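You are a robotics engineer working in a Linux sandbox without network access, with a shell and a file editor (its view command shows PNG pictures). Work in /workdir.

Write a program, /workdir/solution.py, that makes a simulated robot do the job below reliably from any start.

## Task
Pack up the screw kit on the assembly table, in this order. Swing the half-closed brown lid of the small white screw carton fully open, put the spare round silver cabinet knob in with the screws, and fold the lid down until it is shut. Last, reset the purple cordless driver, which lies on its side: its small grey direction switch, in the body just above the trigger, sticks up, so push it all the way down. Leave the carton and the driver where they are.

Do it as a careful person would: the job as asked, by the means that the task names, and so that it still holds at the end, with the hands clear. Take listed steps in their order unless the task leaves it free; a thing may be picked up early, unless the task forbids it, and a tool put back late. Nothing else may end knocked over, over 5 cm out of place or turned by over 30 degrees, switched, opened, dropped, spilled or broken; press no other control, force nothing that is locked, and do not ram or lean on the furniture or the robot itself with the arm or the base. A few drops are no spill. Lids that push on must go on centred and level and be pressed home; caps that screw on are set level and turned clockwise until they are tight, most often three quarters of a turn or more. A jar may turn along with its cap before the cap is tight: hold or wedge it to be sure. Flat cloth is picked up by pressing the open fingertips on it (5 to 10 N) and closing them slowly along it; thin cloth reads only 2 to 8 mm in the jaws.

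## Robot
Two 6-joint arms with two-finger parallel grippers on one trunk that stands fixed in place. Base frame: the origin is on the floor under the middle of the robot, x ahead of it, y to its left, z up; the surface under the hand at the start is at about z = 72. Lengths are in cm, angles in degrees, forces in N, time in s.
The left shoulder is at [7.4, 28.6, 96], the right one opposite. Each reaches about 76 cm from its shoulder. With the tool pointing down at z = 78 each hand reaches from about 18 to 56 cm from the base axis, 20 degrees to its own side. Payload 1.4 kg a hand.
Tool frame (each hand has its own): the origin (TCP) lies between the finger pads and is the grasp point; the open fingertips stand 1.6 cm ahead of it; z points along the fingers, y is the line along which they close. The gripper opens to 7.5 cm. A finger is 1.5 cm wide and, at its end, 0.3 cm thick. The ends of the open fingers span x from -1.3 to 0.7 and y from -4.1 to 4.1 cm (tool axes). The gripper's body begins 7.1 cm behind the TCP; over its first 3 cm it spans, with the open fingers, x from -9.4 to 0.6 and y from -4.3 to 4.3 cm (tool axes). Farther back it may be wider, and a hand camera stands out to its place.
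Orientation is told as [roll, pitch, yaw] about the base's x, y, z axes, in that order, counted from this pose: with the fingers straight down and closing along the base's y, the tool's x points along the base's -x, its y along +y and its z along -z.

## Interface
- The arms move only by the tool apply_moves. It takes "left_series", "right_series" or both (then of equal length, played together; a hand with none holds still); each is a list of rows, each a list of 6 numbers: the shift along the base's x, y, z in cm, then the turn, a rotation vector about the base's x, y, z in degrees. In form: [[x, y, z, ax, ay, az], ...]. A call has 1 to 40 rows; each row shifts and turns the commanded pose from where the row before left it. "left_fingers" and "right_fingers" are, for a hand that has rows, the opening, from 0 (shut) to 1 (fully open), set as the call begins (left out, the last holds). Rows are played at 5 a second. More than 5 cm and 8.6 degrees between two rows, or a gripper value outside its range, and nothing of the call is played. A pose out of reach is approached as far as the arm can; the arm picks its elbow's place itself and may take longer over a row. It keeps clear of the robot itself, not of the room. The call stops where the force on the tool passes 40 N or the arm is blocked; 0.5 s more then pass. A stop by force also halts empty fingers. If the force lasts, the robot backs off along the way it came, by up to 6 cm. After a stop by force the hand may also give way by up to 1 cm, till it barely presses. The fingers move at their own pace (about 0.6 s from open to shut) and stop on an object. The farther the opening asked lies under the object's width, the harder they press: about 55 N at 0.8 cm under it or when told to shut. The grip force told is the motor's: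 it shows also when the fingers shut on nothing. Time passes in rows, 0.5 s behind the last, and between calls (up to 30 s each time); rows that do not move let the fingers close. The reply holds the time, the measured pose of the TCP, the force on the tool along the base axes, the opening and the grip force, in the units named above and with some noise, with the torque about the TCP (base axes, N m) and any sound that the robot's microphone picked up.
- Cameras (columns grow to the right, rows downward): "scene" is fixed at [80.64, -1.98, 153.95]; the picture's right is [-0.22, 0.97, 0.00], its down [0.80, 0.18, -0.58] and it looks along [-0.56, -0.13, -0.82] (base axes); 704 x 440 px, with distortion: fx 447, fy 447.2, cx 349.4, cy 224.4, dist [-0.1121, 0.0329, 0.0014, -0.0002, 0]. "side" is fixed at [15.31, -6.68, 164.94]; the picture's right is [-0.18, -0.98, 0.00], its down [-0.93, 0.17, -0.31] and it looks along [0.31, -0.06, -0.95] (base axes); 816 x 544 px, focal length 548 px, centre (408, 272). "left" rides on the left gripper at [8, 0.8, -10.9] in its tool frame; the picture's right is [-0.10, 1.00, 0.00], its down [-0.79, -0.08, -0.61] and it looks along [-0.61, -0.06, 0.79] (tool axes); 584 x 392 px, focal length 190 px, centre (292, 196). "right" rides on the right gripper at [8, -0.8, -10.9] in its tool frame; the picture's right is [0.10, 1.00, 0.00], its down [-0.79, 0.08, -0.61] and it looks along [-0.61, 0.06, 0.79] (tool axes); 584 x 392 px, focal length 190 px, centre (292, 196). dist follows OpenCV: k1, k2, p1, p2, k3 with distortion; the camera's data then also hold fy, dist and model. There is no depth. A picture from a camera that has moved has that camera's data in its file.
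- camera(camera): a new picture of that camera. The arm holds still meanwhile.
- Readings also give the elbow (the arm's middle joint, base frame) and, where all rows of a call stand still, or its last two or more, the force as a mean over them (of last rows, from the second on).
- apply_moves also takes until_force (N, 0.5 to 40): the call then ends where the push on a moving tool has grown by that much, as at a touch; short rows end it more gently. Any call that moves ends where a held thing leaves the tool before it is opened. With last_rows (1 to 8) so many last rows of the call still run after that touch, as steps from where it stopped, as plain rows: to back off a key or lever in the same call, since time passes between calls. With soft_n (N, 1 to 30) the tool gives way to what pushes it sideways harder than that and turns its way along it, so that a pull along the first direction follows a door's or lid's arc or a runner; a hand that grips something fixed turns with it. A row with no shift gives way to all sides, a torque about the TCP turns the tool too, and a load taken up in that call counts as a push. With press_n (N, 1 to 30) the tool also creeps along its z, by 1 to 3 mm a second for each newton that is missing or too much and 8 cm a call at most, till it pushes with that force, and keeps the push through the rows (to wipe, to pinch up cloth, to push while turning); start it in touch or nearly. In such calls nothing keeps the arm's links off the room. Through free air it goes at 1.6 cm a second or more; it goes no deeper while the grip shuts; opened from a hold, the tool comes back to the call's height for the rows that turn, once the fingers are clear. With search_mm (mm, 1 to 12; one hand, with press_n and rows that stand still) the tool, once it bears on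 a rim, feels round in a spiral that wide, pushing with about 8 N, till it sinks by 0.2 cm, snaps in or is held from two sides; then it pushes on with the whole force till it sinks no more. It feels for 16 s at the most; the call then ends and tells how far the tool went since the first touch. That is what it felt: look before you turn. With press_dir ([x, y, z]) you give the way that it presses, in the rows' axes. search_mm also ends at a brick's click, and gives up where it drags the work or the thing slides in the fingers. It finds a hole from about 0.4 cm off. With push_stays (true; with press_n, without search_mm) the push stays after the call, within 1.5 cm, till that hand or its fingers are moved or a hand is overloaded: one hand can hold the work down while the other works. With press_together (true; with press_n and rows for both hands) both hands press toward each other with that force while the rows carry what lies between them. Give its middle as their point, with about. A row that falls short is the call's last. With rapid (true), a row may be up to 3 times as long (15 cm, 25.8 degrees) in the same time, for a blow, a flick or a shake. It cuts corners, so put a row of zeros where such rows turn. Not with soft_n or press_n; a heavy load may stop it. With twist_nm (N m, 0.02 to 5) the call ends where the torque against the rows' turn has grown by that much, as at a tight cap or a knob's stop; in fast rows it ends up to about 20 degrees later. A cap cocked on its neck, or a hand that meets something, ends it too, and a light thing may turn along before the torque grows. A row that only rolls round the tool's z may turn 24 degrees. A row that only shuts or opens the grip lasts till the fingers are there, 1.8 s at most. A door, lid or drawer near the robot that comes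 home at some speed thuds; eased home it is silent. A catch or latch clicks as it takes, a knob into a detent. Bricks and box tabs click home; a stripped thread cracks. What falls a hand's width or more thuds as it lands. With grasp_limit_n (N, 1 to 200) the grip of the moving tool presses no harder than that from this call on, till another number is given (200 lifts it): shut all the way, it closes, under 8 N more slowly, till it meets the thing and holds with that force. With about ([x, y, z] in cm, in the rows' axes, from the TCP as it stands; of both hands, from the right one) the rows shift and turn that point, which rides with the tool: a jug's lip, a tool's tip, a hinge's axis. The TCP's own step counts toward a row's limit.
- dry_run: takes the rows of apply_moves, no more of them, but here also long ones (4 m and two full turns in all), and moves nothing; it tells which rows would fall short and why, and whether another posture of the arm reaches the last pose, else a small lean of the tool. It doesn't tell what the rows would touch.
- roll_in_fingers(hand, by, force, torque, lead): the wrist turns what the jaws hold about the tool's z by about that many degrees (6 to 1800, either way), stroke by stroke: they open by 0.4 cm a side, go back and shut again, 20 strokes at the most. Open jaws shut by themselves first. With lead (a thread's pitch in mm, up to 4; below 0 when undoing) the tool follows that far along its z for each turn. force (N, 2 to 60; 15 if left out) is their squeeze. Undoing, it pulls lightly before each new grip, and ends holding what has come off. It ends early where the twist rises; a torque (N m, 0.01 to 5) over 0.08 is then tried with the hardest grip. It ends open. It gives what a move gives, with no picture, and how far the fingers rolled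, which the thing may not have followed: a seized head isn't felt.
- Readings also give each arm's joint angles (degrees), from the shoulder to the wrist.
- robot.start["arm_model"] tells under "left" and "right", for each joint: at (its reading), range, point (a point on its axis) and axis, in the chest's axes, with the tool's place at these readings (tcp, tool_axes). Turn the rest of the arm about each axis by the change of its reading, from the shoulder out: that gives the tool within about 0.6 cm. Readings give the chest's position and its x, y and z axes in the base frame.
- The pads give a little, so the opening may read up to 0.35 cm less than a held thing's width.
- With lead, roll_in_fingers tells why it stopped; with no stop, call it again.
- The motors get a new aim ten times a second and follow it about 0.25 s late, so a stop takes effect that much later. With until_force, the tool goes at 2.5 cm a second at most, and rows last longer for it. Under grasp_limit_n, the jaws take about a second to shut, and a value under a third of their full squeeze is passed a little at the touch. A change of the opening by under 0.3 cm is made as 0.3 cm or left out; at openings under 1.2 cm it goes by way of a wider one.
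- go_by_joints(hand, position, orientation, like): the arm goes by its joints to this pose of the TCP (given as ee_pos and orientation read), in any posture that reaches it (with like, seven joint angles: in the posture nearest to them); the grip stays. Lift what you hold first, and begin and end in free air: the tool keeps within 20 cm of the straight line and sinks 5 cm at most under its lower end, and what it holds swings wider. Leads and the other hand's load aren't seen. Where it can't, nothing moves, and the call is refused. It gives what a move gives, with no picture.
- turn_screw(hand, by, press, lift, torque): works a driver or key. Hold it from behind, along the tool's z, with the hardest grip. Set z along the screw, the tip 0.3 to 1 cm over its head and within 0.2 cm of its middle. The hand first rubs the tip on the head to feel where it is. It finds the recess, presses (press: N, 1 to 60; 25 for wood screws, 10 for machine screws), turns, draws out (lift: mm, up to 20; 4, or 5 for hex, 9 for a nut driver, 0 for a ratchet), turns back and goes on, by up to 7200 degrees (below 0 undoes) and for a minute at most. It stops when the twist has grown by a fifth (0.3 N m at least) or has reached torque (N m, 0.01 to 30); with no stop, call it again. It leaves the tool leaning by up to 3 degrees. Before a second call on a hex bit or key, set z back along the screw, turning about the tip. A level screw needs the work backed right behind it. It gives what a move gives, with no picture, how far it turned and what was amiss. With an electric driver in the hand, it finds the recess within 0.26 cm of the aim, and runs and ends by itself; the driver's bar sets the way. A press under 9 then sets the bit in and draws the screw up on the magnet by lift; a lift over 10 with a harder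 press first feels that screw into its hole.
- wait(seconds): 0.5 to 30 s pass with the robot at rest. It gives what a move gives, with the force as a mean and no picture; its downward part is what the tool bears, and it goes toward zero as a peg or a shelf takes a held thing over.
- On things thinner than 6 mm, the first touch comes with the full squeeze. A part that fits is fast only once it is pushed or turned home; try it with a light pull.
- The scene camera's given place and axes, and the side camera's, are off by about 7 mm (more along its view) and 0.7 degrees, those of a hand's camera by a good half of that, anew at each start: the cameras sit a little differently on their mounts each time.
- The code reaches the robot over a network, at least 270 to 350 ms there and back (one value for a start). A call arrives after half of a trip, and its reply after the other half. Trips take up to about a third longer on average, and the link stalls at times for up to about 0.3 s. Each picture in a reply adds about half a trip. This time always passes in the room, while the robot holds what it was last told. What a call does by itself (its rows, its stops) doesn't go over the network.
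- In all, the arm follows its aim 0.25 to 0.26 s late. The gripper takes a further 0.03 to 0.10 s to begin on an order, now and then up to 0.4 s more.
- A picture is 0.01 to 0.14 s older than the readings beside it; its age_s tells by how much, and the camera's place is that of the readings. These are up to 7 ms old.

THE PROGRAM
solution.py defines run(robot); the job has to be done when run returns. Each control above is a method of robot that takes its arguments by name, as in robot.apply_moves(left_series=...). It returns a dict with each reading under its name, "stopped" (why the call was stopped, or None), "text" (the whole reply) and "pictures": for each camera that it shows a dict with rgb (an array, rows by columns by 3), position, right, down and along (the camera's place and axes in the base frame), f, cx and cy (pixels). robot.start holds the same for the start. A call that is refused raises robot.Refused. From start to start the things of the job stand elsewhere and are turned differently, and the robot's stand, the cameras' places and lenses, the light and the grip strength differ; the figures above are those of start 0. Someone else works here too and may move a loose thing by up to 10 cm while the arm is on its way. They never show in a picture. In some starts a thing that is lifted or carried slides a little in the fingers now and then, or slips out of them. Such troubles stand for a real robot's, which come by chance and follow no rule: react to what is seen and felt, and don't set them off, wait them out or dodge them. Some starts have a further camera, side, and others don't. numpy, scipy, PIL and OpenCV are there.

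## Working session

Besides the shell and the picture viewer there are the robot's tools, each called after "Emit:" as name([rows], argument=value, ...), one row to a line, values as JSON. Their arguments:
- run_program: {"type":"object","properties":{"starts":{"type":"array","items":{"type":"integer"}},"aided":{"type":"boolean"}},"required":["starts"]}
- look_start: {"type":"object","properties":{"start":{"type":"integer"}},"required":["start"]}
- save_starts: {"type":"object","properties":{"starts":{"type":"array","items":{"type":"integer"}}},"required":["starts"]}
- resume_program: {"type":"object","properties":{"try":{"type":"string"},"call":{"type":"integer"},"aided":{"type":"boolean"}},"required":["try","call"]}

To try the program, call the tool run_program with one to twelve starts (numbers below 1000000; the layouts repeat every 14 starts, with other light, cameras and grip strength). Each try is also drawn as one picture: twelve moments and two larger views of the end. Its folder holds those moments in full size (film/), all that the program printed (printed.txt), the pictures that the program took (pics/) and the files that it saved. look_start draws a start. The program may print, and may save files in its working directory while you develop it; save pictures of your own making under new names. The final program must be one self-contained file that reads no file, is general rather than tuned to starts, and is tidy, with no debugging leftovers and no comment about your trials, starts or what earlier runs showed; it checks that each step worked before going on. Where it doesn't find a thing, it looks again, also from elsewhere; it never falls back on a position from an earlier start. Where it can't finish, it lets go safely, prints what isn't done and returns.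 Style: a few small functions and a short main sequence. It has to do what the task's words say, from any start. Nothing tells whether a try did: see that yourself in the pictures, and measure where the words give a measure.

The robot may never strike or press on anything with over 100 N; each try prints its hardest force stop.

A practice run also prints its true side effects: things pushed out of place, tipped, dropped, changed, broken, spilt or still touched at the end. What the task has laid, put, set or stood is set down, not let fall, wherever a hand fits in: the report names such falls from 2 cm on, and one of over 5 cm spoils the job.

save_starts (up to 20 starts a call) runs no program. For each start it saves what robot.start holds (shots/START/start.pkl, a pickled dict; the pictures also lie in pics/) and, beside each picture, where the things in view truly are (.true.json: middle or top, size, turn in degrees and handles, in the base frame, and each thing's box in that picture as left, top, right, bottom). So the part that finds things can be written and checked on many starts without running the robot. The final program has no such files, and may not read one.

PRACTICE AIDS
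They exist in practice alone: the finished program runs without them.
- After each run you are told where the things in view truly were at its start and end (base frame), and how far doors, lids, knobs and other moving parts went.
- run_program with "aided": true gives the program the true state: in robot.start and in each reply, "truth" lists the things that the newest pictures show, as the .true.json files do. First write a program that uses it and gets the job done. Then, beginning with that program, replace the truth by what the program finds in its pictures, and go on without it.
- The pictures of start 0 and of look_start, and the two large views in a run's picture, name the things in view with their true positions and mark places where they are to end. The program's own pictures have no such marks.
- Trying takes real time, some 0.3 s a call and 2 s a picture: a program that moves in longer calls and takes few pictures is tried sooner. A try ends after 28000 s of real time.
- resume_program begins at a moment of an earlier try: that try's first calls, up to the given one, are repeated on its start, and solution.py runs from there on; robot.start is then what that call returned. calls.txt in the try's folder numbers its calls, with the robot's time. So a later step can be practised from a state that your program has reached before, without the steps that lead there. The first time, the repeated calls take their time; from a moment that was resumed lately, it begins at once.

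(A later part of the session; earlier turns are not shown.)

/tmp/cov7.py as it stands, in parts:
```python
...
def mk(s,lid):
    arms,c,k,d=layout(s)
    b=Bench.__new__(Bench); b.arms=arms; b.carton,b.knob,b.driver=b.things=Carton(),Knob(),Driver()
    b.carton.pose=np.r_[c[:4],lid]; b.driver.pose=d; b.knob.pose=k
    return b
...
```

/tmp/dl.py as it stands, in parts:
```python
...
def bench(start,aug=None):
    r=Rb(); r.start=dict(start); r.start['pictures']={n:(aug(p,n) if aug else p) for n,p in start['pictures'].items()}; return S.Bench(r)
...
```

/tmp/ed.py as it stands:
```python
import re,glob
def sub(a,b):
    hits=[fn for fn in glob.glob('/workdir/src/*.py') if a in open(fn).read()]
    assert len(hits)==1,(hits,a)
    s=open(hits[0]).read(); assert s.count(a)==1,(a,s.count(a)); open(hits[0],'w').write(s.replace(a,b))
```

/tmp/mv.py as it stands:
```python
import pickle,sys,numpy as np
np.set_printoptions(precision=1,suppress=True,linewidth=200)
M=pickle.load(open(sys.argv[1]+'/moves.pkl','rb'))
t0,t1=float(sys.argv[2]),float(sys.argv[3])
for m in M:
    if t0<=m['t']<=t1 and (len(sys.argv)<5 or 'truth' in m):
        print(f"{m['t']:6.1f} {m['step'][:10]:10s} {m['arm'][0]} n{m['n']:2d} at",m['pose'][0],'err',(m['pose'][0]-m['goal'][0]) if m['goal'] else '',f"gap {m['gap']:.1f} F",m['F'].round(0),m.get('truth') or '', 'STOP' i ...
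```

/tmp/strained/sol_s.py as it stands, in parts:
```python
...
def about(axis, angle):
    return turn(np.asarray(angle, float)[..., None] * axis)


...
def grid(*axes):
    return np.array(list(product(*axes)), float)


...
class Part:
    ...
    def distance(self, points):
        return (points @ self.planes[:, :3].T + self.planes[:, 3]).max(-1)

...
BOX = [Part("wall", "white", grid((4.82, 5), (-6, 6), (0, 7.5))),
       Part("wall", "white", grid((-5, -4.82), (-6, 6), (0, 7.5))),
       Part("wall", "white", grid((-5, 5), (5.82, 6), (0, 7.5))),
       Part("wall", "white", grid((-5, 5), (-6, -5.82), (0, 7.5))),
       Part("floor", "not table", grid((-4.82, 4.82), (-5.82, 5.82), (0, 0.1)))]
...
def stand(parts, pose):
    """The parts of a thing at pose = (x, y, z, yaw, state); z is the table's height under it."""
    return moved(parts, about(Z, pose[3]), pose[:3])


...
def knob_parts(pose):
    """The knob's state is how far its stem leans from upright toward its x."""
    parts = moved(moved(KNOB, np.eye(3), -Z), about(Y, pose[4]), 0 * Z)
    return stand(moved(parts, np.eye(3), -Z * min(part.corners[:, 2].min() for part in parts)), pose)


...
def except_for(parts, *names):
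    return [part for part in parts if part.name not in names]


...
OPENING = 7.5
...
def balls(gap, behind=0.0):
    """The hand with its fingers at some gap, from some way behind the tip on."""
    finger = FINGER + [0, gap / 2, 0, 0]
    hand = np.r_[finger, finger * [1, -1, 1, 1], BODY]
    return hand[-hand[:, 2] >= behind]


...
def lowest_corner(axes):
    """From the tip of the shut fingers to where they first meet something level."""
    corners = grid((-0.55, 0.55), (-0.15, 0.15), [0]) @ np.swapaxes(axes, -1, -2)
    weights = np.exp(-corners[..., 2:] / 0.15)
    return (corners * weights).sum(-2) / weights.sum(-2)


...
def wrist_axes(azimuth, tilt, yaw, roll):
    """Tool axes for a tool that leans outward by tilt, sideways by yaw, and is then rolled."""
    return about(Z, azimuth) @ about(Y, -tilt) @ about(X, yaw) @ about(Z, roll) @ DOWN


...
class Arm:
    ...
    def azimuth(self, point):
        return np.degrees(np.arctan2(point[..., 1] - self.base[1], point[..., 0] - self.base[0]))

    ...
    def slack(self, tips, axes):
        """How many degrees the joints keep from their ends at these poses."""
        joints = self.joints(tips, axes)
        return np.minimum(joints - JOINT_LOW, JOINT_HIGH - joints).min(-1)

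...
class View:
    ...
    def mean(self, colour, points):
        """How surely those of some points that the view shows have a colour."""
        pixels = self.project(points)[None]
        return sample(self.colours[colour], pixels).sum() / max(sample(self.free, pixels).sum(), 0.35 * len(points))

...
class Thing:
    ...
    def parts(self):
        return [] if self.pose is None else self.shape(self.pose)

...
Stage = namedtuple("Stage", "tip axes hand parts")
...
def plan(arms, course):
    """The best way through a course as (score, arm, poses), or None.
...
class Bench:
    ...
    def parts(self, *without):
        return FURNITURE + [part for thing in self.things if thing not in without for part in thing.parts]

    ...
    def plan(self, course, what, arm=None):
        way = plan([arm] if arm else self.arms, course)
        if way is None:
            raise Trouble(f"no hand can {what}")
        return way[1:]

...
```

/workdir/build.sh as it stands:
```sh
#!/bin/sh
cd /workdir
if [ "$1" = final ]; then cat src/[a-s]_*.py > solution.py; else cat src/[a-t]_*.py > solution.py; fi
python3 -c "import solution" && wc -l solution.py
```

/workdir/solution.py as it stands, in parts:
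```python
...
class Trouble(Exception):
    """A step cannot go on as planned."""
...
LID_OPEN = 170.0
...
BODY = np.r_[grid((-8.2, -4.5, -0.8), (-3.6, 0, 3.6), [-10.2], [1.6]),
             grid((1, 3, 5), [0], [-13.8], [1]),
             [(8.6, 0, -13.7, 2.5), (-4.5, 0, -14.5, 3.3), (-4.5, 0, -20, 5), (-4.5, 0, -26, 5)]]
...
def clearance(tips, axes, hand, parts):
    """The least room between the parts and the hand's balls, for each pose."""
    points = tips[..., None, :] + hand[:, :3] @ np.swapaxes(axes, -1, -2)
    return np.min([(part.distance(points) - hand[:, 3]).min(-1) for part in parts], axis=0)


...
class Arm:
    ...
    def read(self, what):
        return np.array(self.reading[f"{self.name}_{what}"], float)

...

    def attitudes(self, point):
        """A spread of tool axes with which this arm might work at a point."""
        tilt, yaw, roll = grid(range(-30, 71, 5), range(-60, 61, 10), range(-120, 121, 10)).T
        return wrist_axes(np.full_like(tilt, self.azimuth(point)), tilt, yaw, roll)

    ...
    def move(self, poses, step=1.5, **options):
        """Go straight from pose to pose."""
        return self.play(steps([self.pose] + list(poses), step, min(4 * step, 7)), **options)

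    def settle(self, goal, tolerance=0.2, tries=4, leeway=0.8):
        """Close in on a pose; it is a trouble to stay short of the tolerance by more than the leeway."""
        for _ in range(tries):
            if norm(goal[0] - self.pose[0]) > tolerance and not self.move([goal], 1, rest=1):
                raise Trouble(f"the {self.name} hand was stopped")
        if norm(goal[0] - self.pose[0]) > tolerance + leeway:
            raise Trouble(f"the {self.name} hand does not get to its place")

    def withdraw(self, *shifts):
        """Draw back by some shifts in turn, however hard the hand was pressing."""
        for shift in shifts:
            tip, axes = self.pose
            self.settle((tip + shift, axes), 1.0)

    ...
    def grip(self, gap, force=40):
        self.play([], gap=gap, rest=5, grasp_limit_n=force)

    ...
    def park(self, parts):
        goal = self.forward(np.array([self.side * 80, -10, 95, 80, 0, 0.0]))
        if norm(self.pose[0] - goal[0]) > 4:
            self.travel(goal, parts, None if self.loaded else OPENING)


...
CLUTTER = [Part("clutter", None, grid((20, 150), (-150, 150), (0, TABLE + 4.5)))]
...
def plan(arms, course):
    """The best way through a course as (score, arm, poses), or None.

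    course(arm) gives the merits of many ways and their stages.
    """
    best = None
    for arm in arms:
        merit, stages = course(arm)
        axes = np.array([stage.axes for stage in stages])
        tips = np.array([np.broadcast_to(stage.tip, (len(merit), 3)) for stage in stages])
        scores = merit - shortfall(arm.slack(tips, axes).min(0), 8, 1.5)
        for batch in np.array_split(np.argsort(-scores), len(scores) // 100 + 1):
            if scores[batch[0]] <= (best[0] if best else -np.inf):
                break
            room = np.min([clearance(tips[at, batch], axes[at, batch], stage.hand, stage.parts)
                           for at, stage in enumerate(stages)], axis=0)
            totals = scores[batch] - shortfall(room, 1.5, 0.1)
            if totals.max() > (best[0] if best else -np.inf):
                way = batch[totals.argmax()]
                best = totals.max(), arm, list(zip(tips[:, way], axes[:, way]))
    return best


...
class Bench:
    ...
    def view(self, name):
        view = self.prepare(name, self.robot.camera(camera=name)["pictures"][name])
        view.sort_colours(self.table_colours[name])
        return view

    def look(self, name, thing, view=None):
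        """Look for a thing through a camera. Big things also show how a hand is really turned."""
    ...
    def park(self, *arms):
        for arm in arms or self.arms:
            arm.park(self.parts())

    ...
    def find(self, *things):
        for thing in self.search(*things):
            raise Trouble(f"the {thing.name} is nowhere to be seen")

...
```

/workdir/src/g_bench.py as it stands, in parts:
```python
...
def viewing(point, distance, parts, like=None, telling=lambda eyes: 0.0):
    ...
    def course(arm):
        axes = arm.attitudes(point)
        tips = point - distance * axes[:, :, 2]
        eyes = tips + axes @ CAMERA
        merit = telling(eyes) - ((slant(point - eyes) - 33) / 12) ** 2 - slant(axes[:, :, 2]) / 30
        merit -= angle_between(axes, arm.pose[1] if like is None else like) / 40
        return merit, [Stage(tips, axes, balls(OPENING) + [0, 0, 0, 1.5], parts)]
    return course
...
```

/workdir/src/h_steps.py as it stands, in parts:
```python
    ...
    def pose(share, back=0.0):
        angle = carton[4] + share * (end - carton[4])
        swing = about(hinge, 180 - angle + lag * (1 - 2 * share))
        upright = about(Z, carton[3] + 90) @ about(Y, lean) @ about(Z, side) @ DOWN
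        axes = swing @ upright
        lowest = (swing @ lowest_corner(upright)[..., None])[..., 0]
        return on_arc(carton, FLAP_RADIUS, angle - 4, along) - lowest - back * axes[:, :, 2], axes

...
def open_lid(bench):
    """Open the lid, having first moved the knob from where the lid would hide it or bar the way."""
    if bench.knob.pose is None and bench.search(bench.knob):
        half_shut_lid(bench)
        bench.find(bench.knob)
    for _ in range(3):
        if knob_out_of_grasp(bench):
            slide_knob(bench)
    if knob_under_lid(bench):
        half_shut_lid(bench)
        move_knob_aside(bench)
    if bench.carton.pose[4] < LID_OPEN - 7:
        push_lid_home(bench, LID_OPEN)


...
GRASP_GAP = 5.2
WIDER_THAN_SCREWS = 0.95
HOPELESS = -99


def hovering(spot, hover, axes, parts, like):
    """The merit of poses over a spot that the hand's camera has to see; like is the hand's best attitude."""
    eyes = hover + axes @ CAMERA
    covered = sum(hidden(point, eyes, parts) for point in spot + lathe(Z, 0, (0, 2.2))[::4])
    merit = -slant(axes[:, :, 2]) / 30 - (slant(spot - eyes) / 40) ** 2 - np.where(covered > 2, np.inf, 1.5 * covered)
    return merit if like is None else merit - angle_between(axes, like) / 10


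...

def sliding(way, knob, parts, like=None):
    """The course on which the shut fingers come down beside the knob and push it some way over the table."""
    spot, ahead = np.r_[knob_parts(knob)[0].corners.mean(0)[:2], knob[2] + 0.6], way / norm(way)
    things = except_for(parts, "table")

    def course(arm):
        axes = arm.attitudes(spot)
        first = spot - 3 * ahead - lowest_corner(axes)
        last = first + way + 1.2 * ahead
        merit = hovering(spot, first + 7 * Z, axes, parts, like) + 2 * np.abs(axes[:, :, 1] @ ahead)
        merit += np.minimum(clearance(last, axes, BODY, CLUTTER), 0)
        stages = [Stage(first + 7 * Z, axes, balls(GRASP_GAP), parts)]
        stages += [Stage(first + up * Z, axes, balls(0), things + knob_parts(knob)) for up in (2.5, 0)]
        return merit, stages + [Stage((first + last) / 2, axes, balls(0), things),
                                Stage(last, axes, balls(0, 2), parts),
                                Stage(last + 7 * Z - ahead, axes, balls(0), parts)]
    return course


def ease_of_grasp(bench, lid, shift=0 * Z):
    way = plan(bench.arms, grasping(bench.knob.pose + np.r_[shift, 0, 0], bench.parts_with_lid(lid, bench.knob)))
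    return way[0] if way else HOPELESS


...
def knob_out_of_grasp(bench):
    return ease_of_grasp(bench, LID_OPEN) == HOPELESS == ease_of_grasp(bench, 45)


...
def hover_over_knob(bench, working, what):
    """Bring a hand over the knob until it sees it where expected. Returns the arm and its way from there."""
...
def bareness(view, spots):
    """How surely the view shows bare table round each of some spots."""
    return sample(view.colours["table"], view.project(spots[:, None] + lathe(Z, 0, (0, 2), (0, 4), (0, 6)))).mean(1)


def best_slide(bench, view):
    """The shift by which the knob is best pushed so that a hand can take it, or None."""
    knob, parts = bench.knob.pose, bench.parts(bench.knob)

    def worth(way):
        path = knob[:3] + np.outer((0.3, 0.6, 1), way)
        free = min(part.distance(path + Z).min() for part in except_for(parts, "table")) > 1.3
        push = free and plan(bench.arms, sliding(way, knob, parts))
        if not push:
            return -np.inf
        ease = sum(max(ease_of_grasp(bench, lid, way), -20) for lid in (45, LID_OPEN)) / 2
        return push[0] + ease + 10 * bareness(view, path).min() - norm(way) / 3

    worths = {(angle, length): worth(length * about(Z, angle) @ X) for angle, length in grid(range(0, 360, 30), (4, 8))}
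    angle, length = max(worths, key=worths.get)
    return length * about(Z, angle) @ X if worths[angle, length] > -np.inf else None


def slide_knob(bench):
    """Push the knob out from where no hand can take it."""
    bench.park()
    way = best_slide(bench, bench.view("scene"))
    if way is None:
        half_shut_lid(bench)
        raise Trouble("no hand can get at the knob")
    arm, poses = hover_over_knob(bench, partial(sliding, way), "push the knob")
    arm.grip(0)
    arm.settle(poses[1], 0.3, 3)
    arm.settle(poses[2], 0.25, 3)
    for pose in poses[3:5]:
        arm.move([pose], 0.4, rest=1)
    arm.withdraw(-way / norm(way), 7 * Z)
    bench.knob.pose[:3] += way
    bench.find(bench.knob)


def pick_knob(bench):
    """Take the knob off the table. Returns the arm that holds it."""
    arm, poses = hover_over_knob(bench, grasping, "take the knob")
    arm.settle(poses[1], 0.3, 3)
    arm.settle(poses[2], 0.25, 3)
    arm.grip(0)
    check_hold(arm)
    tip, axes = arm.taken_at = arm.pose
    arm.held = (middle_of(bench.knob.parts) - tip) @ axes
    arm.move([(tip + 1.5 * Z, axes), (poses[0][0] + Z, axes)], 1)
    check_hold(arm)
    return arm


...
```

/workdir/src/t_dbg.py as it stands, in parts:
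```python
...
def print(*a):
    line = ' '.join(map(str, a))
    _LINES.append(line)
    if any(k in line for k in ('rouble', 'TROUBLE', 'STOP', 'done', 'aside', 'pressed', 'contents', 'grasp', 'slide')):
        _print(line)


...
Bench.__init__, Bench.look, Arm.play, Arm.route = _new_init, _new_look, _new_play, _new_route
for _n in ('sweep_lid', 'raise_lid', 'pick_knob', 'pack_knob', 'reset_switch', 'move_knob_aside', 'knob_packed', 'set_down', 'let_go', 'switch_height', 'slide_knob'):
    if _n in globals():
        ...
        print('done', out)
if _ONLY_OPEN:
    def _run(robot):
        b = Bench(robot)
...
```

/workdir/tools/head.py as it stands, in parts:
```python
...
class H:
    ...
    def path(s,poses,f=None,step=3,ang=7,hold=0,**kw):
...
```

```bash
cd /tmp; cat > /tmp/map2.py <<'EOF'
import sys; sys.path.insert(0,'/tmp')
from cov7 import *
H,OFF,LEN,SQ=[float(a) for a in sys.argv[1:5]]
def slid(ahead, knob, parts, like=None):
    spot = np.r_[knob_parts(knob)[0].corners.mean(0)[:2], knob[2] + H]
    things = except_for(parts, "table")
    def course(arm):
        tilt, yaw, roll = grid(np.arange(0, 71, 2.5), range(-60, 61, 5), range(-120, 121, 10)).T
        axes = wrist_axes(np.full_like(tilt, arm.azimuth(spot)), tilt, yaw, roll)
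        first = spot - OFF * ahead - lowest_corner(axes)
        last = first + (LEN + OFF - 1) * ahead
        ok=np.minimum(arm.slack(first,axes),arm.slack(last,axes))>1.5
        ok[0]=True
        axes,first,last=axes[ok],first[ok],last[ok]
        merit = hovering(spot, first + 6 * Z, axes, parts, like)
        sq=[0,0,0,SQ]
        stages = [Stage(first + 6 * Z, axes, balls(GRASP_GAP)-sq, parts), Stage(first, axes, balls(0), knob_parts(knob))]
        return merit, stages + [Stage(first, axes, balls(0,2)-sq, parts),Stage(last, axes, balls(0, 2)-sq, parts)]
    return course
def row(a):
    s,x,ys=a
    b=mk(s,170); out=[]
    for y in ys:
        kk=np.array([x,y,72,0,0.]); b.knob.pose=kk
        things=stand(BOX,b.carton.pose)+b.driver.parts
        gap=min(p.distance(kk[:3]+[0,0,z]) for p in things for z in (0.5,2))
        if gap<2.6: out.append('   ##   '); continue
        if ease_of_grasp(b,170)>-99: out.append('   E    '); continue
        t=''
        for ang,ch in zip(range(0,360,45),'v\\>/^\\</'):
            t+=ch if plan(b.arms,slid(about(Z,ang)@X,kk,b.parts(b.knob))) else '.'
        out.append(t)
    return x,out
if __name__=='__main__':
  with Pool(2) as p:
    for s,xs,ys in ((303,range(66,77,2),range(-4,13,2)),(309,range(62,77,2),range(-6,11,2))):
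        print(s%14,' ',''.join(f'{y:5d}    ' for y in ys))
        for x,r in p.imap(row,[(s,x,ys) for x in xs]):
            print(x,' ',' '.join(r),flush=True)
EOF
OMP_NUM_THREADS=1 OPENBLAS_NUM_THREADS=1 timeout 570 python3 map2.py 1.5 2.2 3 0.3
```

```text
9      -4       -2        0        2        4        6        8       10       12    
66   v\>/^\</ v.>.^... ........ ........ ........ ........ ......<. ......</ v...^.</
68   v\>/^.</ v\./^../ ........ ........ ........ ........ ........ ......<. .....\</
70      E        E     ........ ........ ........ ........ ......<. ....^.<.    E    
72   ........ ........ ........ ........ ........ ..>...<. .\>...<. .\>..\<. v.>.^\</
74   ........ ........ ........ ........ ..>...<. ..>..... ..>...<. ..>...<.    E    
76   ........ ........ ........ ........ ........ ........ ........ ........ ......<.
1      -6       -4       -2        0        2        4        6        8       10    
62      ##       E        E     v\>/^\</ .\>..... ........ ........ ........ ........
64      E        E        E        E        E        E     ........ ........ ......<.
66      E        E        E        E        E        E     ..>..... ........ ......<.
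68      E        E        E        E        E     ..>/.\</ .\>..\<. ....^.<. .....\<.
70      E        E        E     .\>/.\</ .\>..\<. .\>..\</ v\>..\</ v.>..\<.    E    
72   v\>/.\</ ..>/..</ .\>..\<. .\>..\<. .\>..\<. .\>..\<. .\>..\</ .\>..\</ v\>.^\</
74   ........ ........ ........ ........ ........ .\>..\<. .\>..\<. v\>..\<. .\>..\<.
76   ........ ........ ........ ........ ........ ........ ........ ........ ........
```

```bash
cd /tmp; cat > /tmp/e2.py <<'EOF'
from ed import sub
fn='/workdir/src/h_steps.py'
s=open(fn).read()
a=s.index("def sliding(way"); b=s.index("def ease_of_grasp(")
s=s[:a]+'''def sliding(ahead, knob, parts, like=None):
    """The course on which the shut fingers come down beside the knob and push it a little way ahead."""
    lying = 45 < knob[4] < 135
    spot = np.r_[knob_parts(knob)[0].corners.mean(0)[:2], knob[2] + (0.8 if lying else 1.5)]

    def course(arm):
        axes = arm.attitudes(spot, 5)
        axes = axes[arm.slack(spot, axes) > 0]
        first = spot - (2.3 + lying) * ahead - lowest_corner(axes)
        last = first + (SLIDE + 1.3) * ahead
        merit = hovering(spot, first + 6 * Z, axes, parts, like) + 2 * np.abs(axes[:, :, 1] @ ahead)
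        merit += np.minimum(clearance(last, axes, BODY, CLUTTER), 0)
        hand = balls(0, 2) - CRAMPED
        return merit, [Stage(first + 6 * Z, axes, balls(GRASP_GAP) - CRAMPED, parts),
                       Stage(first + 3 * Z, axes, hand, parts), Stage(first, axes, balls(0), knob_parts(knob)),
                       Stage(first, axes, hand, parts), Stage(last, axes, hand, parts)]
    return course


'''+s[b:]
a=s.index("def best_slide(bench"); b=s.index("def pick_knob(")
s=s[:a]+'''def best_slide(bench, view):
    """The direction in which a hand can best push the knob toward where it can be taken, or None."""
    knob, parts = bench.knob.pose, bench.parts(bench.knob)

    def worth(ahead):
        path = knob[:3] + np.outer((0.5, 1, 1.5), SLIDE * ahead)
        free = min(part.distance(path[:2] + Z).min() for part in except_for(parts, "table")) > 1.3
        if not (free and plan(bench.arms, sliding(ahead, knob, parts))):
            return HOPELESS
        ease = max(ease_of_grasp(bench, LID_OPEN, far * ahead) - 2 * far for far in SLIDE * np.arange(1, 5))
        return ease + 10 * min(bareness(view, path).min(), 0.5)

    directions = about(Z, np.arange(0, 360, 30)) @ X
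    worths = [worth(ahead) for ahead in directions]
    return directions[np.argmax(worths)] if max(worths) > HOPELESS else None


def slide_knob(bench):
    """Push the knob a little way out from where no hand can take it."""
    bench.park()
    ahead = best_slide(bench, bench.view("scene"))
    if ahead is None:
        raise Trouble("no hand can get at the knob")
    push_knob(bench, ahead)


def push_knob(bench, ahead):
    arm, poses = hover_over_knob(bench, partial(sliding, ahead), "push the knob")
    arm.grip(0)
    arm.settle(poses[1], 0.3, 3)
    arm.settle(poses[2], 0.25, 3)
    arm.move(poses[-1:], 0.4, rest=2)
    arm.withdraw(Z - ahead, 5 * Z)
    bench.knob.pose[:3] += SLIDE * ahead
    arm.grip(GRASP_GAP)
    if not bench.look(arm.name, bench.knob):
        bench.find(bench.knob)


'''+s[b:]
s=s.replace("HOPELESS = -99\n","HOPELESS = -99\nSLIDE = 3.0\nCRAMPED = np.array([0, 0, 0, 0.4])  # What is given up, at need, of the room round the hand.\n")
s=s.replace("for _ in range(3):\n        if knob_out_of_grasp","for _ in range(6):\n        if knob_out_of_grasp")
open(fn,'w').write(s)
sub("def attitudes(self, point):","def attitudes(self, point, step=10):")
sub("grid(range(-30, 71, 5), range(-60, 61, 10), range(-120, 121, 10)).T","grid(np.arange(-30, 71, step / 2), range(-60, 61, step), range(-120, 121, 10)).T")
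sub("scores[batch[0]]","scores[batch].max(initial=-np.inf)")
sub("'switch_height', 'slide_knob')","'switch_height', 'slide_knob', 'push_knob')")
sub("if _ONLY_OPEN:\n","""_PUSH = 0
if _PUSH:
    _open = open_lid

    def open_lid(b):
        global _PUSH
        _open(b)
        while _PUSH and not knob_out_of_grasp(b):
            _PUSH -= 1
            for ang in (30, 60, 0, 90, -30):
                ahead = about(Z, ang) @ X
                if plan(b.arms, sliding(ahead, b.knob.pose, b.parts(b.knob))):
                    before = b.knob.pose.copy()
                    push_knob(b, ahead)
                    print('slide test', ang, before, b.knob.pose)
                    break
        _PUSH = 0
if _ONLY_OPEN:
""")
EOF
python3 e2.py; cd /workdir; ./build.sh; sed -i 's/^_PUSH = 0$/_PUSH = 3/' solution.py; grep -n "^_PUSH" solution.py; grep -n "def run" solution.py
```

```text
1691 solution.py
1635:_PUSH = 3
1442:def run(robot):
1659:def run(robot):
```

Emit:
run_program(starts=[309,337], aided=true)

```text
start 309: the program ran to its end; ended at 365 s after 126 calls; force stops 0; side effects: none; picture: runs/051_start309/film.png
truly, at the start (base frame, cm): carton lid middle [51.9, 4.5, 83.1], turned to 39.8 degrees (shut 0.0, open 170.0); cabinet knob middle [69.2, -0.9, 73.3], turned -121.0 degrees; open screw carton middle [51.8, 3.7, 75.7], turned 80.0 degrees; cordless driver direction switch middle [67.2, -16.0, 75.5], slid to 0.8 (shut 0.0, open 0.8); carcass screw middle [47.4, 3.1, 72.8], turned 87.0 degrees; carcass screw middle [53.7, 2.4, 72.8], turned 86.0 degrees; carcass screw middle [56.3, 3.9, 72.8], turned 87.0 degrees; battery pack middle [64.0, -29.7, 75.7], turned -18.0 degrees
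truly, at the end (base frame, cm): carton lid middle [51.5, 3.4, 79.6], turned to -0.0 degrees (shut 0.0, open 170.0); cabinet knob middle [52.1, 0.5, 74.1], turned -125.0 degrees; open screw carton middle [51.6, 3.8, 75.7], turned 81.0 degrees; cordless driver direction switch middle [67.8, -15.9, 74.7], slid to -0.0 (shut 0.0, open 0.8)
truly, parts that move: carton lid turns from 0 (shut) to 170 (open) degrees: 39.8 at the start, -0 to 170 on the way, -0 at the end; cordless driver direction switch slides from 0 (shut) to 8 (open) mm: 8 at the start, -0 to 8 on the way, -0 at the end; cordless driver trigger slides from 0 (shut) to 8 (open) mm: -0 at the start, -0 to -0 on the way, -0 at the end; cordless driver chuck turns from 0 (shut) to 360 (open) degrees: -0 at the start, -0 to -0 on the way, -0 at the end; battery release button turns from 0 (shut) to 10 (open) degrees: -0 at the start, -0 to -0 on the way, -0 at the end
Trouble: no hand can push the knob.
   grasp left gap 5.2 bank -0.72 slant 46 [-27.  80.  31.  25.  11. 101.]
slide test 60 [70.12 -0.83 71.76  1.97  0.  ] [71.49  1.89 72.54  2.05  0.  ]
slide_knob 111.9
   grasp left gap 5.1 bank -0.79 slant 53 [-20.  85.  25.  17.   7.  88.]
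   grasp right gap 5.1 bank 0.00 slant 55 [26. 81. 26. 18. -0.  0.]
   contents 1.34
   pressed [ 0.64  0.39 -0.16] [-1. -0. 10.]
All done.

start 337: the program ran to its end; ended at 508 s after 164 calls; force stops 0; side effects: none; picture: runs/051_start337/film.png
truly, at the start (base frame, cm): carton lid middle [51.9, 4.5, 83.1], turned to 39.8 degrees (shut 0.0, open 170.0); cabinet knob middle [69.2, -0.9, 73.3], turned -121.0 degrees; open screw carton middle [51.8, 3.7, 75.7], turned 80.0 degrees; cordless driver direction switch middle [67.2, -16.0, 75.5], slid to 0.8 (shut 0.0, open 0.8); carcass screw middle [47.4, 3.1, 72.8], turned 87.0 degrees; carcass screw middle [49.6, 3.2, 72.8], turned 82.0 degrees; battery pack middle [64.0, -29.7, 75.7], turned -18.0 degrees
truly, at the end (base frame, cm): carton lid middle [52.6, 3.4, 79.6], turned to -0.0 degrees (shut 0.0, open 170.0); cabinet knob middle [53.2, 3.1, 74.1], turned -73.0 degrees; open screw carton middle [52.6, 3.8, 75.7], turned 81.0 degrees; cordless driver direction switch middle [69.5, -15.7, 74.7], slid to -0.0 (shut 0.0, open 0.8)
truly, parts that move: carton lid turns from 0 (shut) to 170 (open) degrees: 39.8 at the start, -0 to 170 on the way, -0 at the end; cordless driver direction switch slides from 0 (shut) to 8 (open) mm: 8 at the start, 0 to 8 on the way, -0 at the end; cordless driver trigger slides from 0 (shut) to 8 (open) mm: -0 at the start, -0 to -0 on the way, -0 at the end; battery release button turns from 0 (shut) to 10 (open) degrees: -0 at the start, -0 to -0 on the way, -0 at the end; cordless driver chuck turns from 0 (shut) to 360 (open) degrees: -0 at the start, -0 to -0 on the way, -0 at the end
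   grasp right gap 5.2 bank -0.47 slant 58 [25. 71. 52. -1. 10. 40.]
slide test 30 [70.51 -1.54 71.99  2.08 -0.  ] [73.88  2.2  71.4  -3.73 -0.  ]
slide_knob 85.5
   grasp left gap 5.2 bank -0.80 slant 60 [-24.  86.  26.  11.  20.  80.]
Trouble: no hand can take the knob.
slide_knob 194.1
   grasp right gap 5.1 bank -0.62 slant 58 [23. 86. 22. 15.  5. 50.]
Trouble: the right hand does not get to its place.
slide_knob 260.3
Trouble: no hand can push the knob.
   grasp right gap 5.2 bank -0.13 slant 50 [24. 81. 23. 26. -1. 10.]
   contents 1.40
   pressed [ 1.25  0.71 -0.11] [-2.  0.  9.]
All done.
```

```bash
cd /workdir; grep -v "^   hold" runs/051_start337/debug.txt | cut -c1-130 | sed -n 1,110p
```

```text
cameras ['scene', 'right', 'left', 'side']
  #1 scene carton [ 53.1   3.2  72.1 259.7  40.5] c0.69 e0.90 err [ 1.3 -0.5  0.1 -0.3  0.7]
  #1 scene driver [ 68.9 -17.   72.1 341.6   0.8] c0.82 e0.89 err [ 1.7 -1.   0.1 -0.4 -0. ]
  #1 scene knob [70.5 -1.5 72.   2.1 -0. ] c0.69 e0.93 err [ 1.3 -0.6 -0.   2.1 -0. ]
sweep_lid 9.3
  #2 right carton [ 52.3   4.1  71.6 259.3  40.5] c0.79 e0.90 err [ 0.5  0.4 -0.4 -0.7  0.7]
  #3 right carton [ 52.1   4.   71.5 259.8 167.7] c0.75 e0.93 err [ 0.3  0.4 -0.5 -1.2 -2.3]
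push_knob 45.0
  #4 right knob [69.5 -0.7 72.2  4.1  0. ] c0.71 e0.89 err [0.3 0.2 0.2 4.1 0. ]
  #5 right knob [69.5 -0.1 72.   4.1  0. ] c0.69 e0.77 err [0.3 0.8 0.  4.1 0. ]
   grasp right gap 5.2 bank -0.47 slant 58 [25. 71. 52. -1. 10. 40.]
  #6 right knob [73.9  2.2 71.4 -3.7 -0. ] c0.73 e0.60 err [ 1.9  2.7 -0.6 -3.7 -0. ]
slide test 30 [70.51 -1.54 71.99  2.08 -0.  ] [73.88  2.2  71.4  -3.73 -0.  ]
pack_knob 85.5
slide_knob 85.5
push_knob 100.1
  #8 left carton [ 52.    3.1  72.  262.5 170. ] c0.79 e0.97 err [ 0.2 -0.5  0.   1.5 -0. ]
  #8 left knob [73.1 -0.7 72.   0.   0. ] c0.63 e0.80 err [ 1.1 -0.2  0.   0.   0. ]
  #9 left knob [72.3 -0.5 72.6  0.  -0. ] c0.65 e0.71 err [ 0.3 -0.   0.6  0.  -0. ]
  #10 left knob [72.9 -0.7 72.5  1.5  0. ] c0.66 e0.72 err [ 0.9 -0.2  0.5  1.5  0. ]
  #11 left knob [72.4 -0.8 72.6 -4.3 -0. ] c0.70 e0.78 err [ 0.4 -0.3  0.6 -4.3 -0. ]
   grasp left gap 5.2 bank -0.80 slant 60 [-24.  86.  26.  11.  20.  80.]
  #12 left knob [71.1 -3.6 72.8 -4.1  0. ] c0.68 e0.84 err [ 0.2 -0.2  0.8 -4.1  0. ]
pick_knob 142.9
  #13 right driver [ 68.4 -15.8  72.1 336.9   0.8] c0.87 e0.92 err [ 0.2 -0.   0.1 -5.1 -0. ]
  #13 right knob [71.4 -3.4 72.  -4.1  0. ] c0.66 e1.00 err [ 0.5 -0.   0.  -4.1  0. ]
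  #14 right knob [72.  -2.2 72.1  3.7 -0. ] c0.56 e0.91 err [ 1.1  1.2  0.1  3.7 -0. ]
Trouble: no hand can take the knob.
let_go 171.8
  #15 scene carton [ 52.2   3.3  72.  261.1 170.9] c0.63 e0.93 err [ 0.4 -0.3 -0.   0.1  0.9]
  #15 scene driver [ 69.7 -16.3  72.1 337.8   0.8] c0.77 e0.90 err [ 1.5 -0.5  0.1 -4.2 -0. ]
  #16 left carton [ 51.8   3.4  71.7 261.8 169.1] c0.75 e0.88 err [ 0.  -0.2 -0.3  0.8 -0.9]
pack_knob 194.1
slide_knob 194.1
push_knob 203.9
  #18 right driver [ 68.5 -15.8  72.  336.8   0.8] c0.80 e0.86 err [ 0.3 -0.  -0.  -5.2 -0. ]
  #18 right knob [71.5 -3.2 72.   0.1  0. ] c0.66 e0.93 err [ 0.6  0.2 -0.   0.1  0. ]
  #19 right knob [71.3 -2.1 72.   2.3  0. ] c0.49 e0.76 err [0.4 1.3 0.  2.3 0. ]
   grasp right gap 5.1 bank -0.62 slant 58 [23. 86. 22. 15.  5. 50.]
Trouble: the right hand does not get to its place.
let_go 237.6
  #20 scene carton [ 52.1   3.4  72.  261.  170.7] c0.63 e0.93 err [ 0.3 -0.2 -0.   0.   0.7]
  #20 scene driver [ 70.2 -16.3  72.1 335.2   0.8] c0.81 e0.89 err [ 1.2 -0.5  0.1 -6.8 -0. ]
  #21 left carton [ 52.    3.1  72.1 262.4 169.5] c0.72 e0.95 err [ 0.2 -0.5  0.1  1.4 -0.5]
pack_knob 260.3
slide_knob 260.3
push_knob 269.4
  #23 left driver [ 68.8 -16.2  72.8 336.2   0.8] c0.78 e0.82 err [-0.2 -0.4  0.8 -5.8 -0. ]
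  #23 left knob [69.4 -3.8 72.1 -3.7 -0. ] c0.81 e0.76 err [-0.1 -0.3  0.1 -3.7 -0. ]
Trouble: no hand can push the knob.
let_go 296.2
  #24 scene carton [ 52.3   3.2  72.  261.1 171. ] c0.63 e0.93 err [ 0.5 -0.4 -0.   0.1  1. ]
  #24 scene driver [ 70.2 -16.4  72.1 335.2   0.8] c0.81 e0.86 err [ 1.2 -0.6  0.1 -6.8 -0. ]
  #25 left carton [ 52.1   3.3  72.1 261.8 170.5] c0.73 e0.88 err [ 0.3 -0.3  0.1  0.8  0.5]
pack_knob 319.6
pick_knob 319.6
  #26 right driver [ 69.1 -15.9  72.2 333.7   0.8] c0.85 e0.90 err [ 0.1 -0.1  0.2 -8.3 -0. ]
  #26 right knob NOT SEEN []
  #27 right knob [69.3 -3.1 72.2 -3.6 -0. ] c0.62 e0.89 err [-0.2  0.4  0.2 -3.6 -0. ]
   grasp right gap 5.2 bank -0.13 slant 50 [24. 81. 23. 26. -1. 10.]
  #28 right carton [ 51.8   4.   71.7 260.3 170. ] c0.72 e0.89 err [ 0.   0.4 -0.3 -0.7  0. ]
set_down 358.3
knob_packed 375.0
  #29 right carton [ 51.9   3.4  72.  260.5 170. ] c0.84 e0.91 err [ 0.1 -0.2 -0.  -0.5  0. ]
   contents 1.40
raise_lid 378.9
  #30 left carton [ 52.    3.5  72.  261.9 170. ] c0.83 e0.95 err [ 0.2 -0.1 -0.   0.9  0. ]
  #31 left carton [ 52.9   3.4  71.8 262.9 129.6] c0.79 e0.91 err [ 0.2 -0.4 -0.2  1.9  2.4]
sweep_lid 421.2
  #32 left carton [ 52.9   3.7  72.1 263.2 129.6] c0.76 e0.95 err [ 0.2 -0.1  0.1  2.2  2.4]
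  #33 left carton [ 52.7   4.1  72.5 263.2  -1.4] c0.67 e0.94 err [ 0.1  0.3  0.5  2.2 -1.4]
reset_switch 452.9
  #34 right driver [ 69.3 -15.8  72.  334.    0.8] c0.76 e0.90 err [ 0.3 -0.  -0.  -8.  -0. ]
switch_height 468.4
  #35 right driver [ 69.3 -15.6  72.1 334.    0.8] c0.79 e0.78 err [ 0.3  0.2  0.1 -8.  -0. ]
   height 0.6000000000000001 true 0.8
   pressed [ 1.25  0.71 -0.11] [-2.  0.  9.]
switch_height 495.9
  #36 right driver [ 69.8 -15.7  72.1 333.    0.8] c0.76 e0.77 err [ 0.3 -0.   0.1 -9.   0.8]
   height 0.0 true -0.0
let_go 497.9
All done.
```

```bash
cd /workdir; python3 /tmp/mv.py runs/051_start337 60 262 | grep -i "push_knob" | cut -c1-150; grep -v "^   hold" runs/051_start309/debug.txt | cut -c1-130 | sed -n 1,50p
```

```text
  62.2 push_knob  r n12 at [67.8 -1.6 80.3] err [ 0.2 -0.   0.2] gap 5.2 F [-4. -2.  2.]  
  66.4 push_knob  r n 0 at [67.8 -1.5 80.3] err  gap 0.0 F [-2. -1.  2.]  
  68.2 push_knob  r n 4 at [67.5 -1.2 76.8] err [-0.1 -0.3 -0.2] gap 0.0 F [-6. -3.  2.]  
  69.5 push_knob  r n 1 at [67.8 -0.8 77.1] err [0.2 0.1 0.2] gap 0.0 F [-9. -5.  4.]  
  70.7 push_knob  r n 1 at [67.7 -0.8 77. ] err [0.1 0.1 0. ] gap 0.0 F [-1.  0.  2.]  
  72.5 push_knob  r n 4 at [67.2 -0.9 73.6] err [-0.4 -0.  -0.4] gap 0.0 F [-6. -2.  2.]  
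  74.0 push_knob  r n 1 at [67.7 -0.7 74.2] err [0.2 0.2 0.3] gap 0.0 F [ 4.  2. -0.]  
  75.2 push_knob  r n 1 at [67.8 -0.8 74.2] err [0.2 0.1 0.2] gap 0.0 F [2. 1. 1.]  
  78.6 push_knob  r n11 at [71.1  0.8 73.9] err [-0.2 -0.5 -0. ] gap 0.0 F [-10.  -4.   4.]  
  80.0 push_knob  r n 2 at [69.9  0.3 73. ] err [-0.3  0.  -1.9] gap 0.0 F [ 6.  4. -3.]  
  81.5 push_knob  r n 2 at [70.1  0.4 74.9] err [-0.1  0.1 -0. ] gap 0.0 F [ 4.  2. -2.]  
  83.5 push_knob  r n 5 at [70.1  0.3 79.4] err [-0.1 -0.1 -0.5] gap 0.0 F [ 0.  0. -4.]  
  85.5 push_knob  r n 0 at [70.   0.4 79.5] err  gap 5.2 F [ 0. -1. -2.]  
 111.0 push_knob  l n29 at [47.9  8.2 91.8] err [-0.5  0.1  0.3] gap 7.5 F [-3.  2. -1.]  
 115.8 push_knob  l n11 at [74.6  1.3 80.1] err [ 0.1 -0.3  0.3] gap 5.2 F [-9.  3.  1.]  
 118.5 push_knob  l n 2 at [73.4  2.5 77.9] err [-0.2  0.7 -2.4] gap 5.2 F [ 3. -0. -3.]  
 121.0 push_knob  l n 1 at [74.5  1.5 81.6] err [ 0.3 -0.2  1.4] gap 5.2 F [ 2. -1. -1.]  
 125.0 push_knob  l n 0 at [74.5  1.4 81.4] err  gap 0.0 F [ 6. -2. -1.]  
 127.1 push_knob  l n 5 at [74.1  1.4 78.9] err [ 0.4 -0.2  1.6] gap 0.0 F [1. 1. 2.]  
 128.5 push_knob  l n 2 at [73.8  1.5 77.3] err [ 0.1 -0.1  0. ] gap 0.0 F [-3.  2.  1.]  
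 130.3 push_knob  l n 4 at [73.5  1.6 73.9] err [-0.2  0.  -0.4] gap 0.0 F [-8.  4.  3.]  
 131.6 push_knob  l n 1 at [73.7  1.5 74.3] err [ 0.  -0.1 -0. ] gap 0.0 F [-4.  2.  3.]  
 135.0 push_knob  l n11 at [71.7 -1.9 73.5] err [ 0.1  0.3 -0.8] gap 0.0 F [ 4. -2. -2.]  
 136.4 push_knob  l n 2 at [71.6 -1.4 73.7] err [-0.5 -0.4 -0.8] gap 0.0 F [ 8. -5. -5.]  
 137.8 push_knob  l n 2 at [72.1 -0.9 74.3] err [-0.1  0.1 -0.2] gap 0.0 F [ 5. -4. -3.]  
 139.9 push_knob  l n 5 at [72.3 -1.  79.8] err [ 0.3 -0.   0.4] gap 0.0 F [ 7. -4. -2.]  
 142.9 push_knob  l n 0 at [72.3 -1.1 79.7] err  gap 5.2 F [ 1.  0. -0.]  
 221.2 push_knob  r n32 at [ 65.5 -24.9  89.6] err [-0.1  0.1  0.5] gap 7.5 F [-5. -1. -0.]  
 226.3 push_knob  r n12 at [73.6 -3.8 80. ] err [0.  0.1 0.2] gap 5.1 F [-8. -4.  2.]  
 231.1 push_knob  r n 0 at [73.8 -3.7 80.2] err  gap 0.0 F [-2. -0. -0.]  
 232.9 push_knob  r n 4 at [73.3 -3.1 76.9] err [-0.1 -0.2  0. ] gap 0.0 F [-5. -1.  1.]  
 234.8 push_knob  r n 4 at [73.7 -3.2 75.1] err [ 0.3 -0.3  1.2] gap 0.0 F [-6. -4.  6.]  
 236.2 push_knob  r n 2 at [74.1 -2.8 75.4] err [0.8 0.1 1.5] gap 0.0 F [-3. -1.  7.]  
 237.6 push_knob  r n 2 at [74.1 -2.9 75.3] err [0.8 0.  1.4] gap 0.0 F [-4. -1.  9.]  
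cameras ['scene', 'right', 'left', 'side']
  #1 scene carton [ 50.8   4.   72.4 260.   39.5] c0.87 e0.92 err [-1.   0.3  0.4  0.  -0.3]
  #1 scene driver [ 66.2 -15.8  72.  342.5   0.8] c0.86 e0.85 err [-1.   0.2  0.   0.5 -0. ]
  #1 scene knob [67.8 -0.3 72.  -2.   0. ] c0.76 e0.87 err [-1.4  0.6 -0.  -2.   0. ]
sweep_lid 10.6
  #2 right carton [ 52.2   4.2  72.  259.   39.5] c0.76 e0.90 err [ 0.4  0.5 -0.  -1.  -0.3]
  #3 right carton [ 51.9   4.2  71.9 258.8 168.5] c0.70 e0.91 err [ 0.1  0.4 -0.1 -2.2 -1.5]
push_knob 47.0
  #4 right knob [70.1 -0.8 71.8  2.   0. ] c0.72 e0.76 err [ 0.9  0.1 -0.2  2.   0. ]
Trouble: no hand can push the knob.
let_go 58.6
  #5 scene carton [ 51.1   4.1  72.4 259.9 168.4] c0.71 e0.87 err [-0.7  0.3  0.4 -1.1 -1.6]
  #5 scene driver [ 66.2 -15.8  72.  342.6   0.8] c0.86 e0.85 err [-1.   0.2  0.   0.6 -0. ]
  #6 left carton [ 52.    3.9  71.8 260.9 168.9] c0.74 e0.91 err [ 0.2  0.1 -0.2 -0.1 -1.1]
push_knob 80.8
  #7 left knob [69.6 -0.8 72.5  2.   0. ] c0.75 e1.00 err [0.4 0.1 0.5 2.  0. ]
   grasp left gap 5.2 bank -0.72 slant 46 [-27.  80.  31.  25.  11. 101.]
  #8 left knob [71.5  1.9 72.5  2.1  0. ] c0.69 e0.93 err [ 0.4 -0.2  0.5  2.1  0. ]
slide test 60 [70.12 -0.83 71.76  1.97  0.  ] [71.49  1.89 72.54  2.05  0.  ]
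pack_knob 111.9
slide_knob 111.9
push_knob 128.2
  #10 left knob [71.5  1.8 72.5  2.7  0. ] c0.72 e0.79 err [ 0.4 -0.3  0.5  2.7  0. ]
   grasp left gap 5.1 bank -0.79 slant 53 [-20.  85.  25.  17.   7.  88.]
  #11 left knob [68.9  0.4 72.6  2.6  0. ] c0.73 e0.86 err [ 0.5 -0.1  0.6  2.6  0. ]
pick_knob 170.8
  #12 right knob [68.7  1.2 72.1 -0.1  0. ] c0.70 e0.87 err [ 0.3  0.7  0.1 -0.1  0. ]
   grasp right gap 5.1 bank 0.00 slant 55 [26. 81. 26. 18. -0.  0.]
  #13 right carton [ 51.5   4.2  72.1 260.1 168.9] c0.75 e0.96 err [-0.1  0.4  0.1 -0.9 -1.1]
set_down 213.2
knob_packed 230.0
  #14 right carton [ 51.6   3.7  72.4 260.2 168.9] c0.79 e0.96 err [ 0.  -0.1  0.4 -0.8 -1.1]
   contents 1.34
raise_lid 234.2
  #15 left carton [ 51.8   3.7  71.9 261.  168.9] c0.73 e0.90 err [ 0.2 -0.1 -0.1 -0.  -1.1]
  #16 left carton [ 51.7   3.3  71.9 260.7 123. ] c0.76 e0.88 err [ 0.1 -0.5 -0.1 -0.3  2.3]
sweep_lid 278.8
  #17 left carton [ 51.9   3.7  72.1 260.6 123. ] c0.79 e0.95 err [ 0.3 -0.1  0.1 -0.4  2.3]
  #18 left carton [ 51.6   3.9  72.2 259.8  -0.3] c0.69 e0.87 err [-0.   0.1  0.2 -1.2 -0.3]
reset_switch 311.0
  #19 right driver [ 67.4 -15.8  72.2 341.4   0.8] c0.79 e0.89 err [ 0.2  0.2  0.2 -0.6 -0. ]
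switch_height 326.5
  #20 right driver [ 67.4 -15.6  72.1 341.6   0.8] c0.78 e0.81 err [ 0.2  0.4  0.1 -0.4  0. ]
   height 0.7000000000000001 true 0.8
   pressed [ 0.64  0.39 -0.16] [-1. -0. 10.]
switch_height 353.6
  #21 right driver [ 68.  -15.6  72.2 339.7   0.8] c0.72 e0.83 err [ 0.2  0.3  0.2 -2.3  0.8]
   height 0.0 true -0.0
let_go 355.6
All done.
```

```bash
cd /tmp; python3 - <<'EOF'
s=open('/tmp/map2.py').read()
s=s.replace("first = spot - OFF * ahead - lowest_corner(axes)","first = spot - OFF * ahead - lowest_corner(axes) + (OPENING/2+0.1)*np.sign(axes[:,2,1:2])*axes[:,:,1]")
s=s.replace("balls(GRASP_GAP)","balls(OPENING)").replace("balls(0)","balls(OPENING)").replace("balls(0,2)","balls(OPENING,2)").replace("balls(0, 2)","balls(OPENING,2)")
s=s.replace("np.arange(0, 71, 2.5), range(-60, 61, 5)","range(-30, 71, 5), range(-60, 61, 10)")
open('/tmp/map3.py','w').write(s)
EOF
cd /workdir; ./build.sh final; cd /tmp; OMP_NUM_THREADS=1 OPENBLAS_NUM_THREADS=1 timeout 570 python3 map3.py 1.5 2.2 3 0;  OMP_NUM_THREADS=1 OPENBLAS_NUM_THREADS=1 timeout 570 python3 map3.py 1.5 2.2 3 0.4
```

```text
1451 solution.py
9      -4       -2        0        2        4        6        8       10       12    
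66   v../.... ..>...<. ..>.^... ........ ........ ........ ........ ......<. ......</
68   v../.... v....... ........ ........ ........ ........ ......<. ..>...<. ..>..\</
70      E        E     ........ ......<. ........ ......<. ..>...<. ..>...<.    E    
72   ........ ........ ........ ........ ..>...<. ..>..\<. .\>..\</ .\>..\<. v\>..\</
74   ........ ........ ........ ........ .\>..\<. .\>..\<. .\>...<. .\>..\<.    E    
76   ........ ........ ........ ........ ........ ........ ........ ........ ..>...<.
1      -6       -4       -2        0        2        4        6        8       10    
62      ##       E        E     v\>/^\</ .\>/^\./ .\...... ........ ........ ........
64      E        E        E        E        E        E     ..>..... ..>..... ........
66      E        E        E        E        E        E     ..>...<. .\>...<. ......<.
68      E        E        E        E        E     .\>/.\</ .\>/.\</ .\>..\<. ..>...<.
70      E        E        E     v\>/.\</ v\>/.\</ v\>/^\</ v\>.^\</ v\>..\</    E    
72   v\>/.\</ v\>/.\</ .\>..\</ v\>..\</ v\>..\</ v\>..\</ v\>..\</ v\>/.\</ v\>/.\</
74   ......./ ......./ .../.../ .../.../ .\...\<. .\>..\<. v\>/.\</ v\>/.\</ v\>..\</
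76   ........ ........ ........ ........ ........ ........ ........ ........ ........
9      -4       -2        0        2        4        6        8       10       12    
66   v\>/^../ v\>/^.</ .\>/^... ........ ........ ........ ......<. .....\<. v\>/^\</
68   v\>/..</ v\>/^.</ v\>/^../ ........ ......<. ......<. .\>...<. .\>..\</ v\>..\</
70      E        E     v...^... ..>...<. ..>...<. ..>...<. .\>...<. v\>..\</    E    
72   ..>/..</ v../^../ ..>...<. ..>...<. ..>..\<. .\>..\<. .\>/.\</ v\>/.\</ v\>/^\</
74   ........ ........ ........ ..>..\.. .\>..\<. .\>/.\</ v\>..\<. v\>..\</    E    
76   ........ ........ ........ ........ ........ ........ ........ ........ .\>...<.
1      -6       -4       -2        0        2        4        6        8       10    
62      ##       E        E     v\>/^\</ v\>/^\./ .\>/^\.. ........ .../.../ v...^...
64      E        E        E        E        E        E     v\>.^../ .\>..\</ v\>/^\<.
66      E        E        E        E        E        E     v\>/.\</ v\>.^\<. v\>..\<.
68      E        E        E        E        E     v\>/^\</ .\>/.\</ .\>.^\</ v\>.^\</
70      E        E        E     v\>/^\</ v\>/.\</ v\>/^\</ v\>/^\</ v\>..\</    E    
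72   v\>/.\</ v\>/.\</ v\>/.\</ v\>/.\</ v\>..\</ v\>/.\</ v\>/.\</ v\>/.\</ v\>/.\</
74   v.>...</ v.>...</ ..>/..</ ..>/.../ .\>..\<. v\>..\</ v\>/.\</ v\>/.\</ v\>/.\</
76   ........ ........ ........ ........ ........ ........ ........ .\>...<. .\......
```

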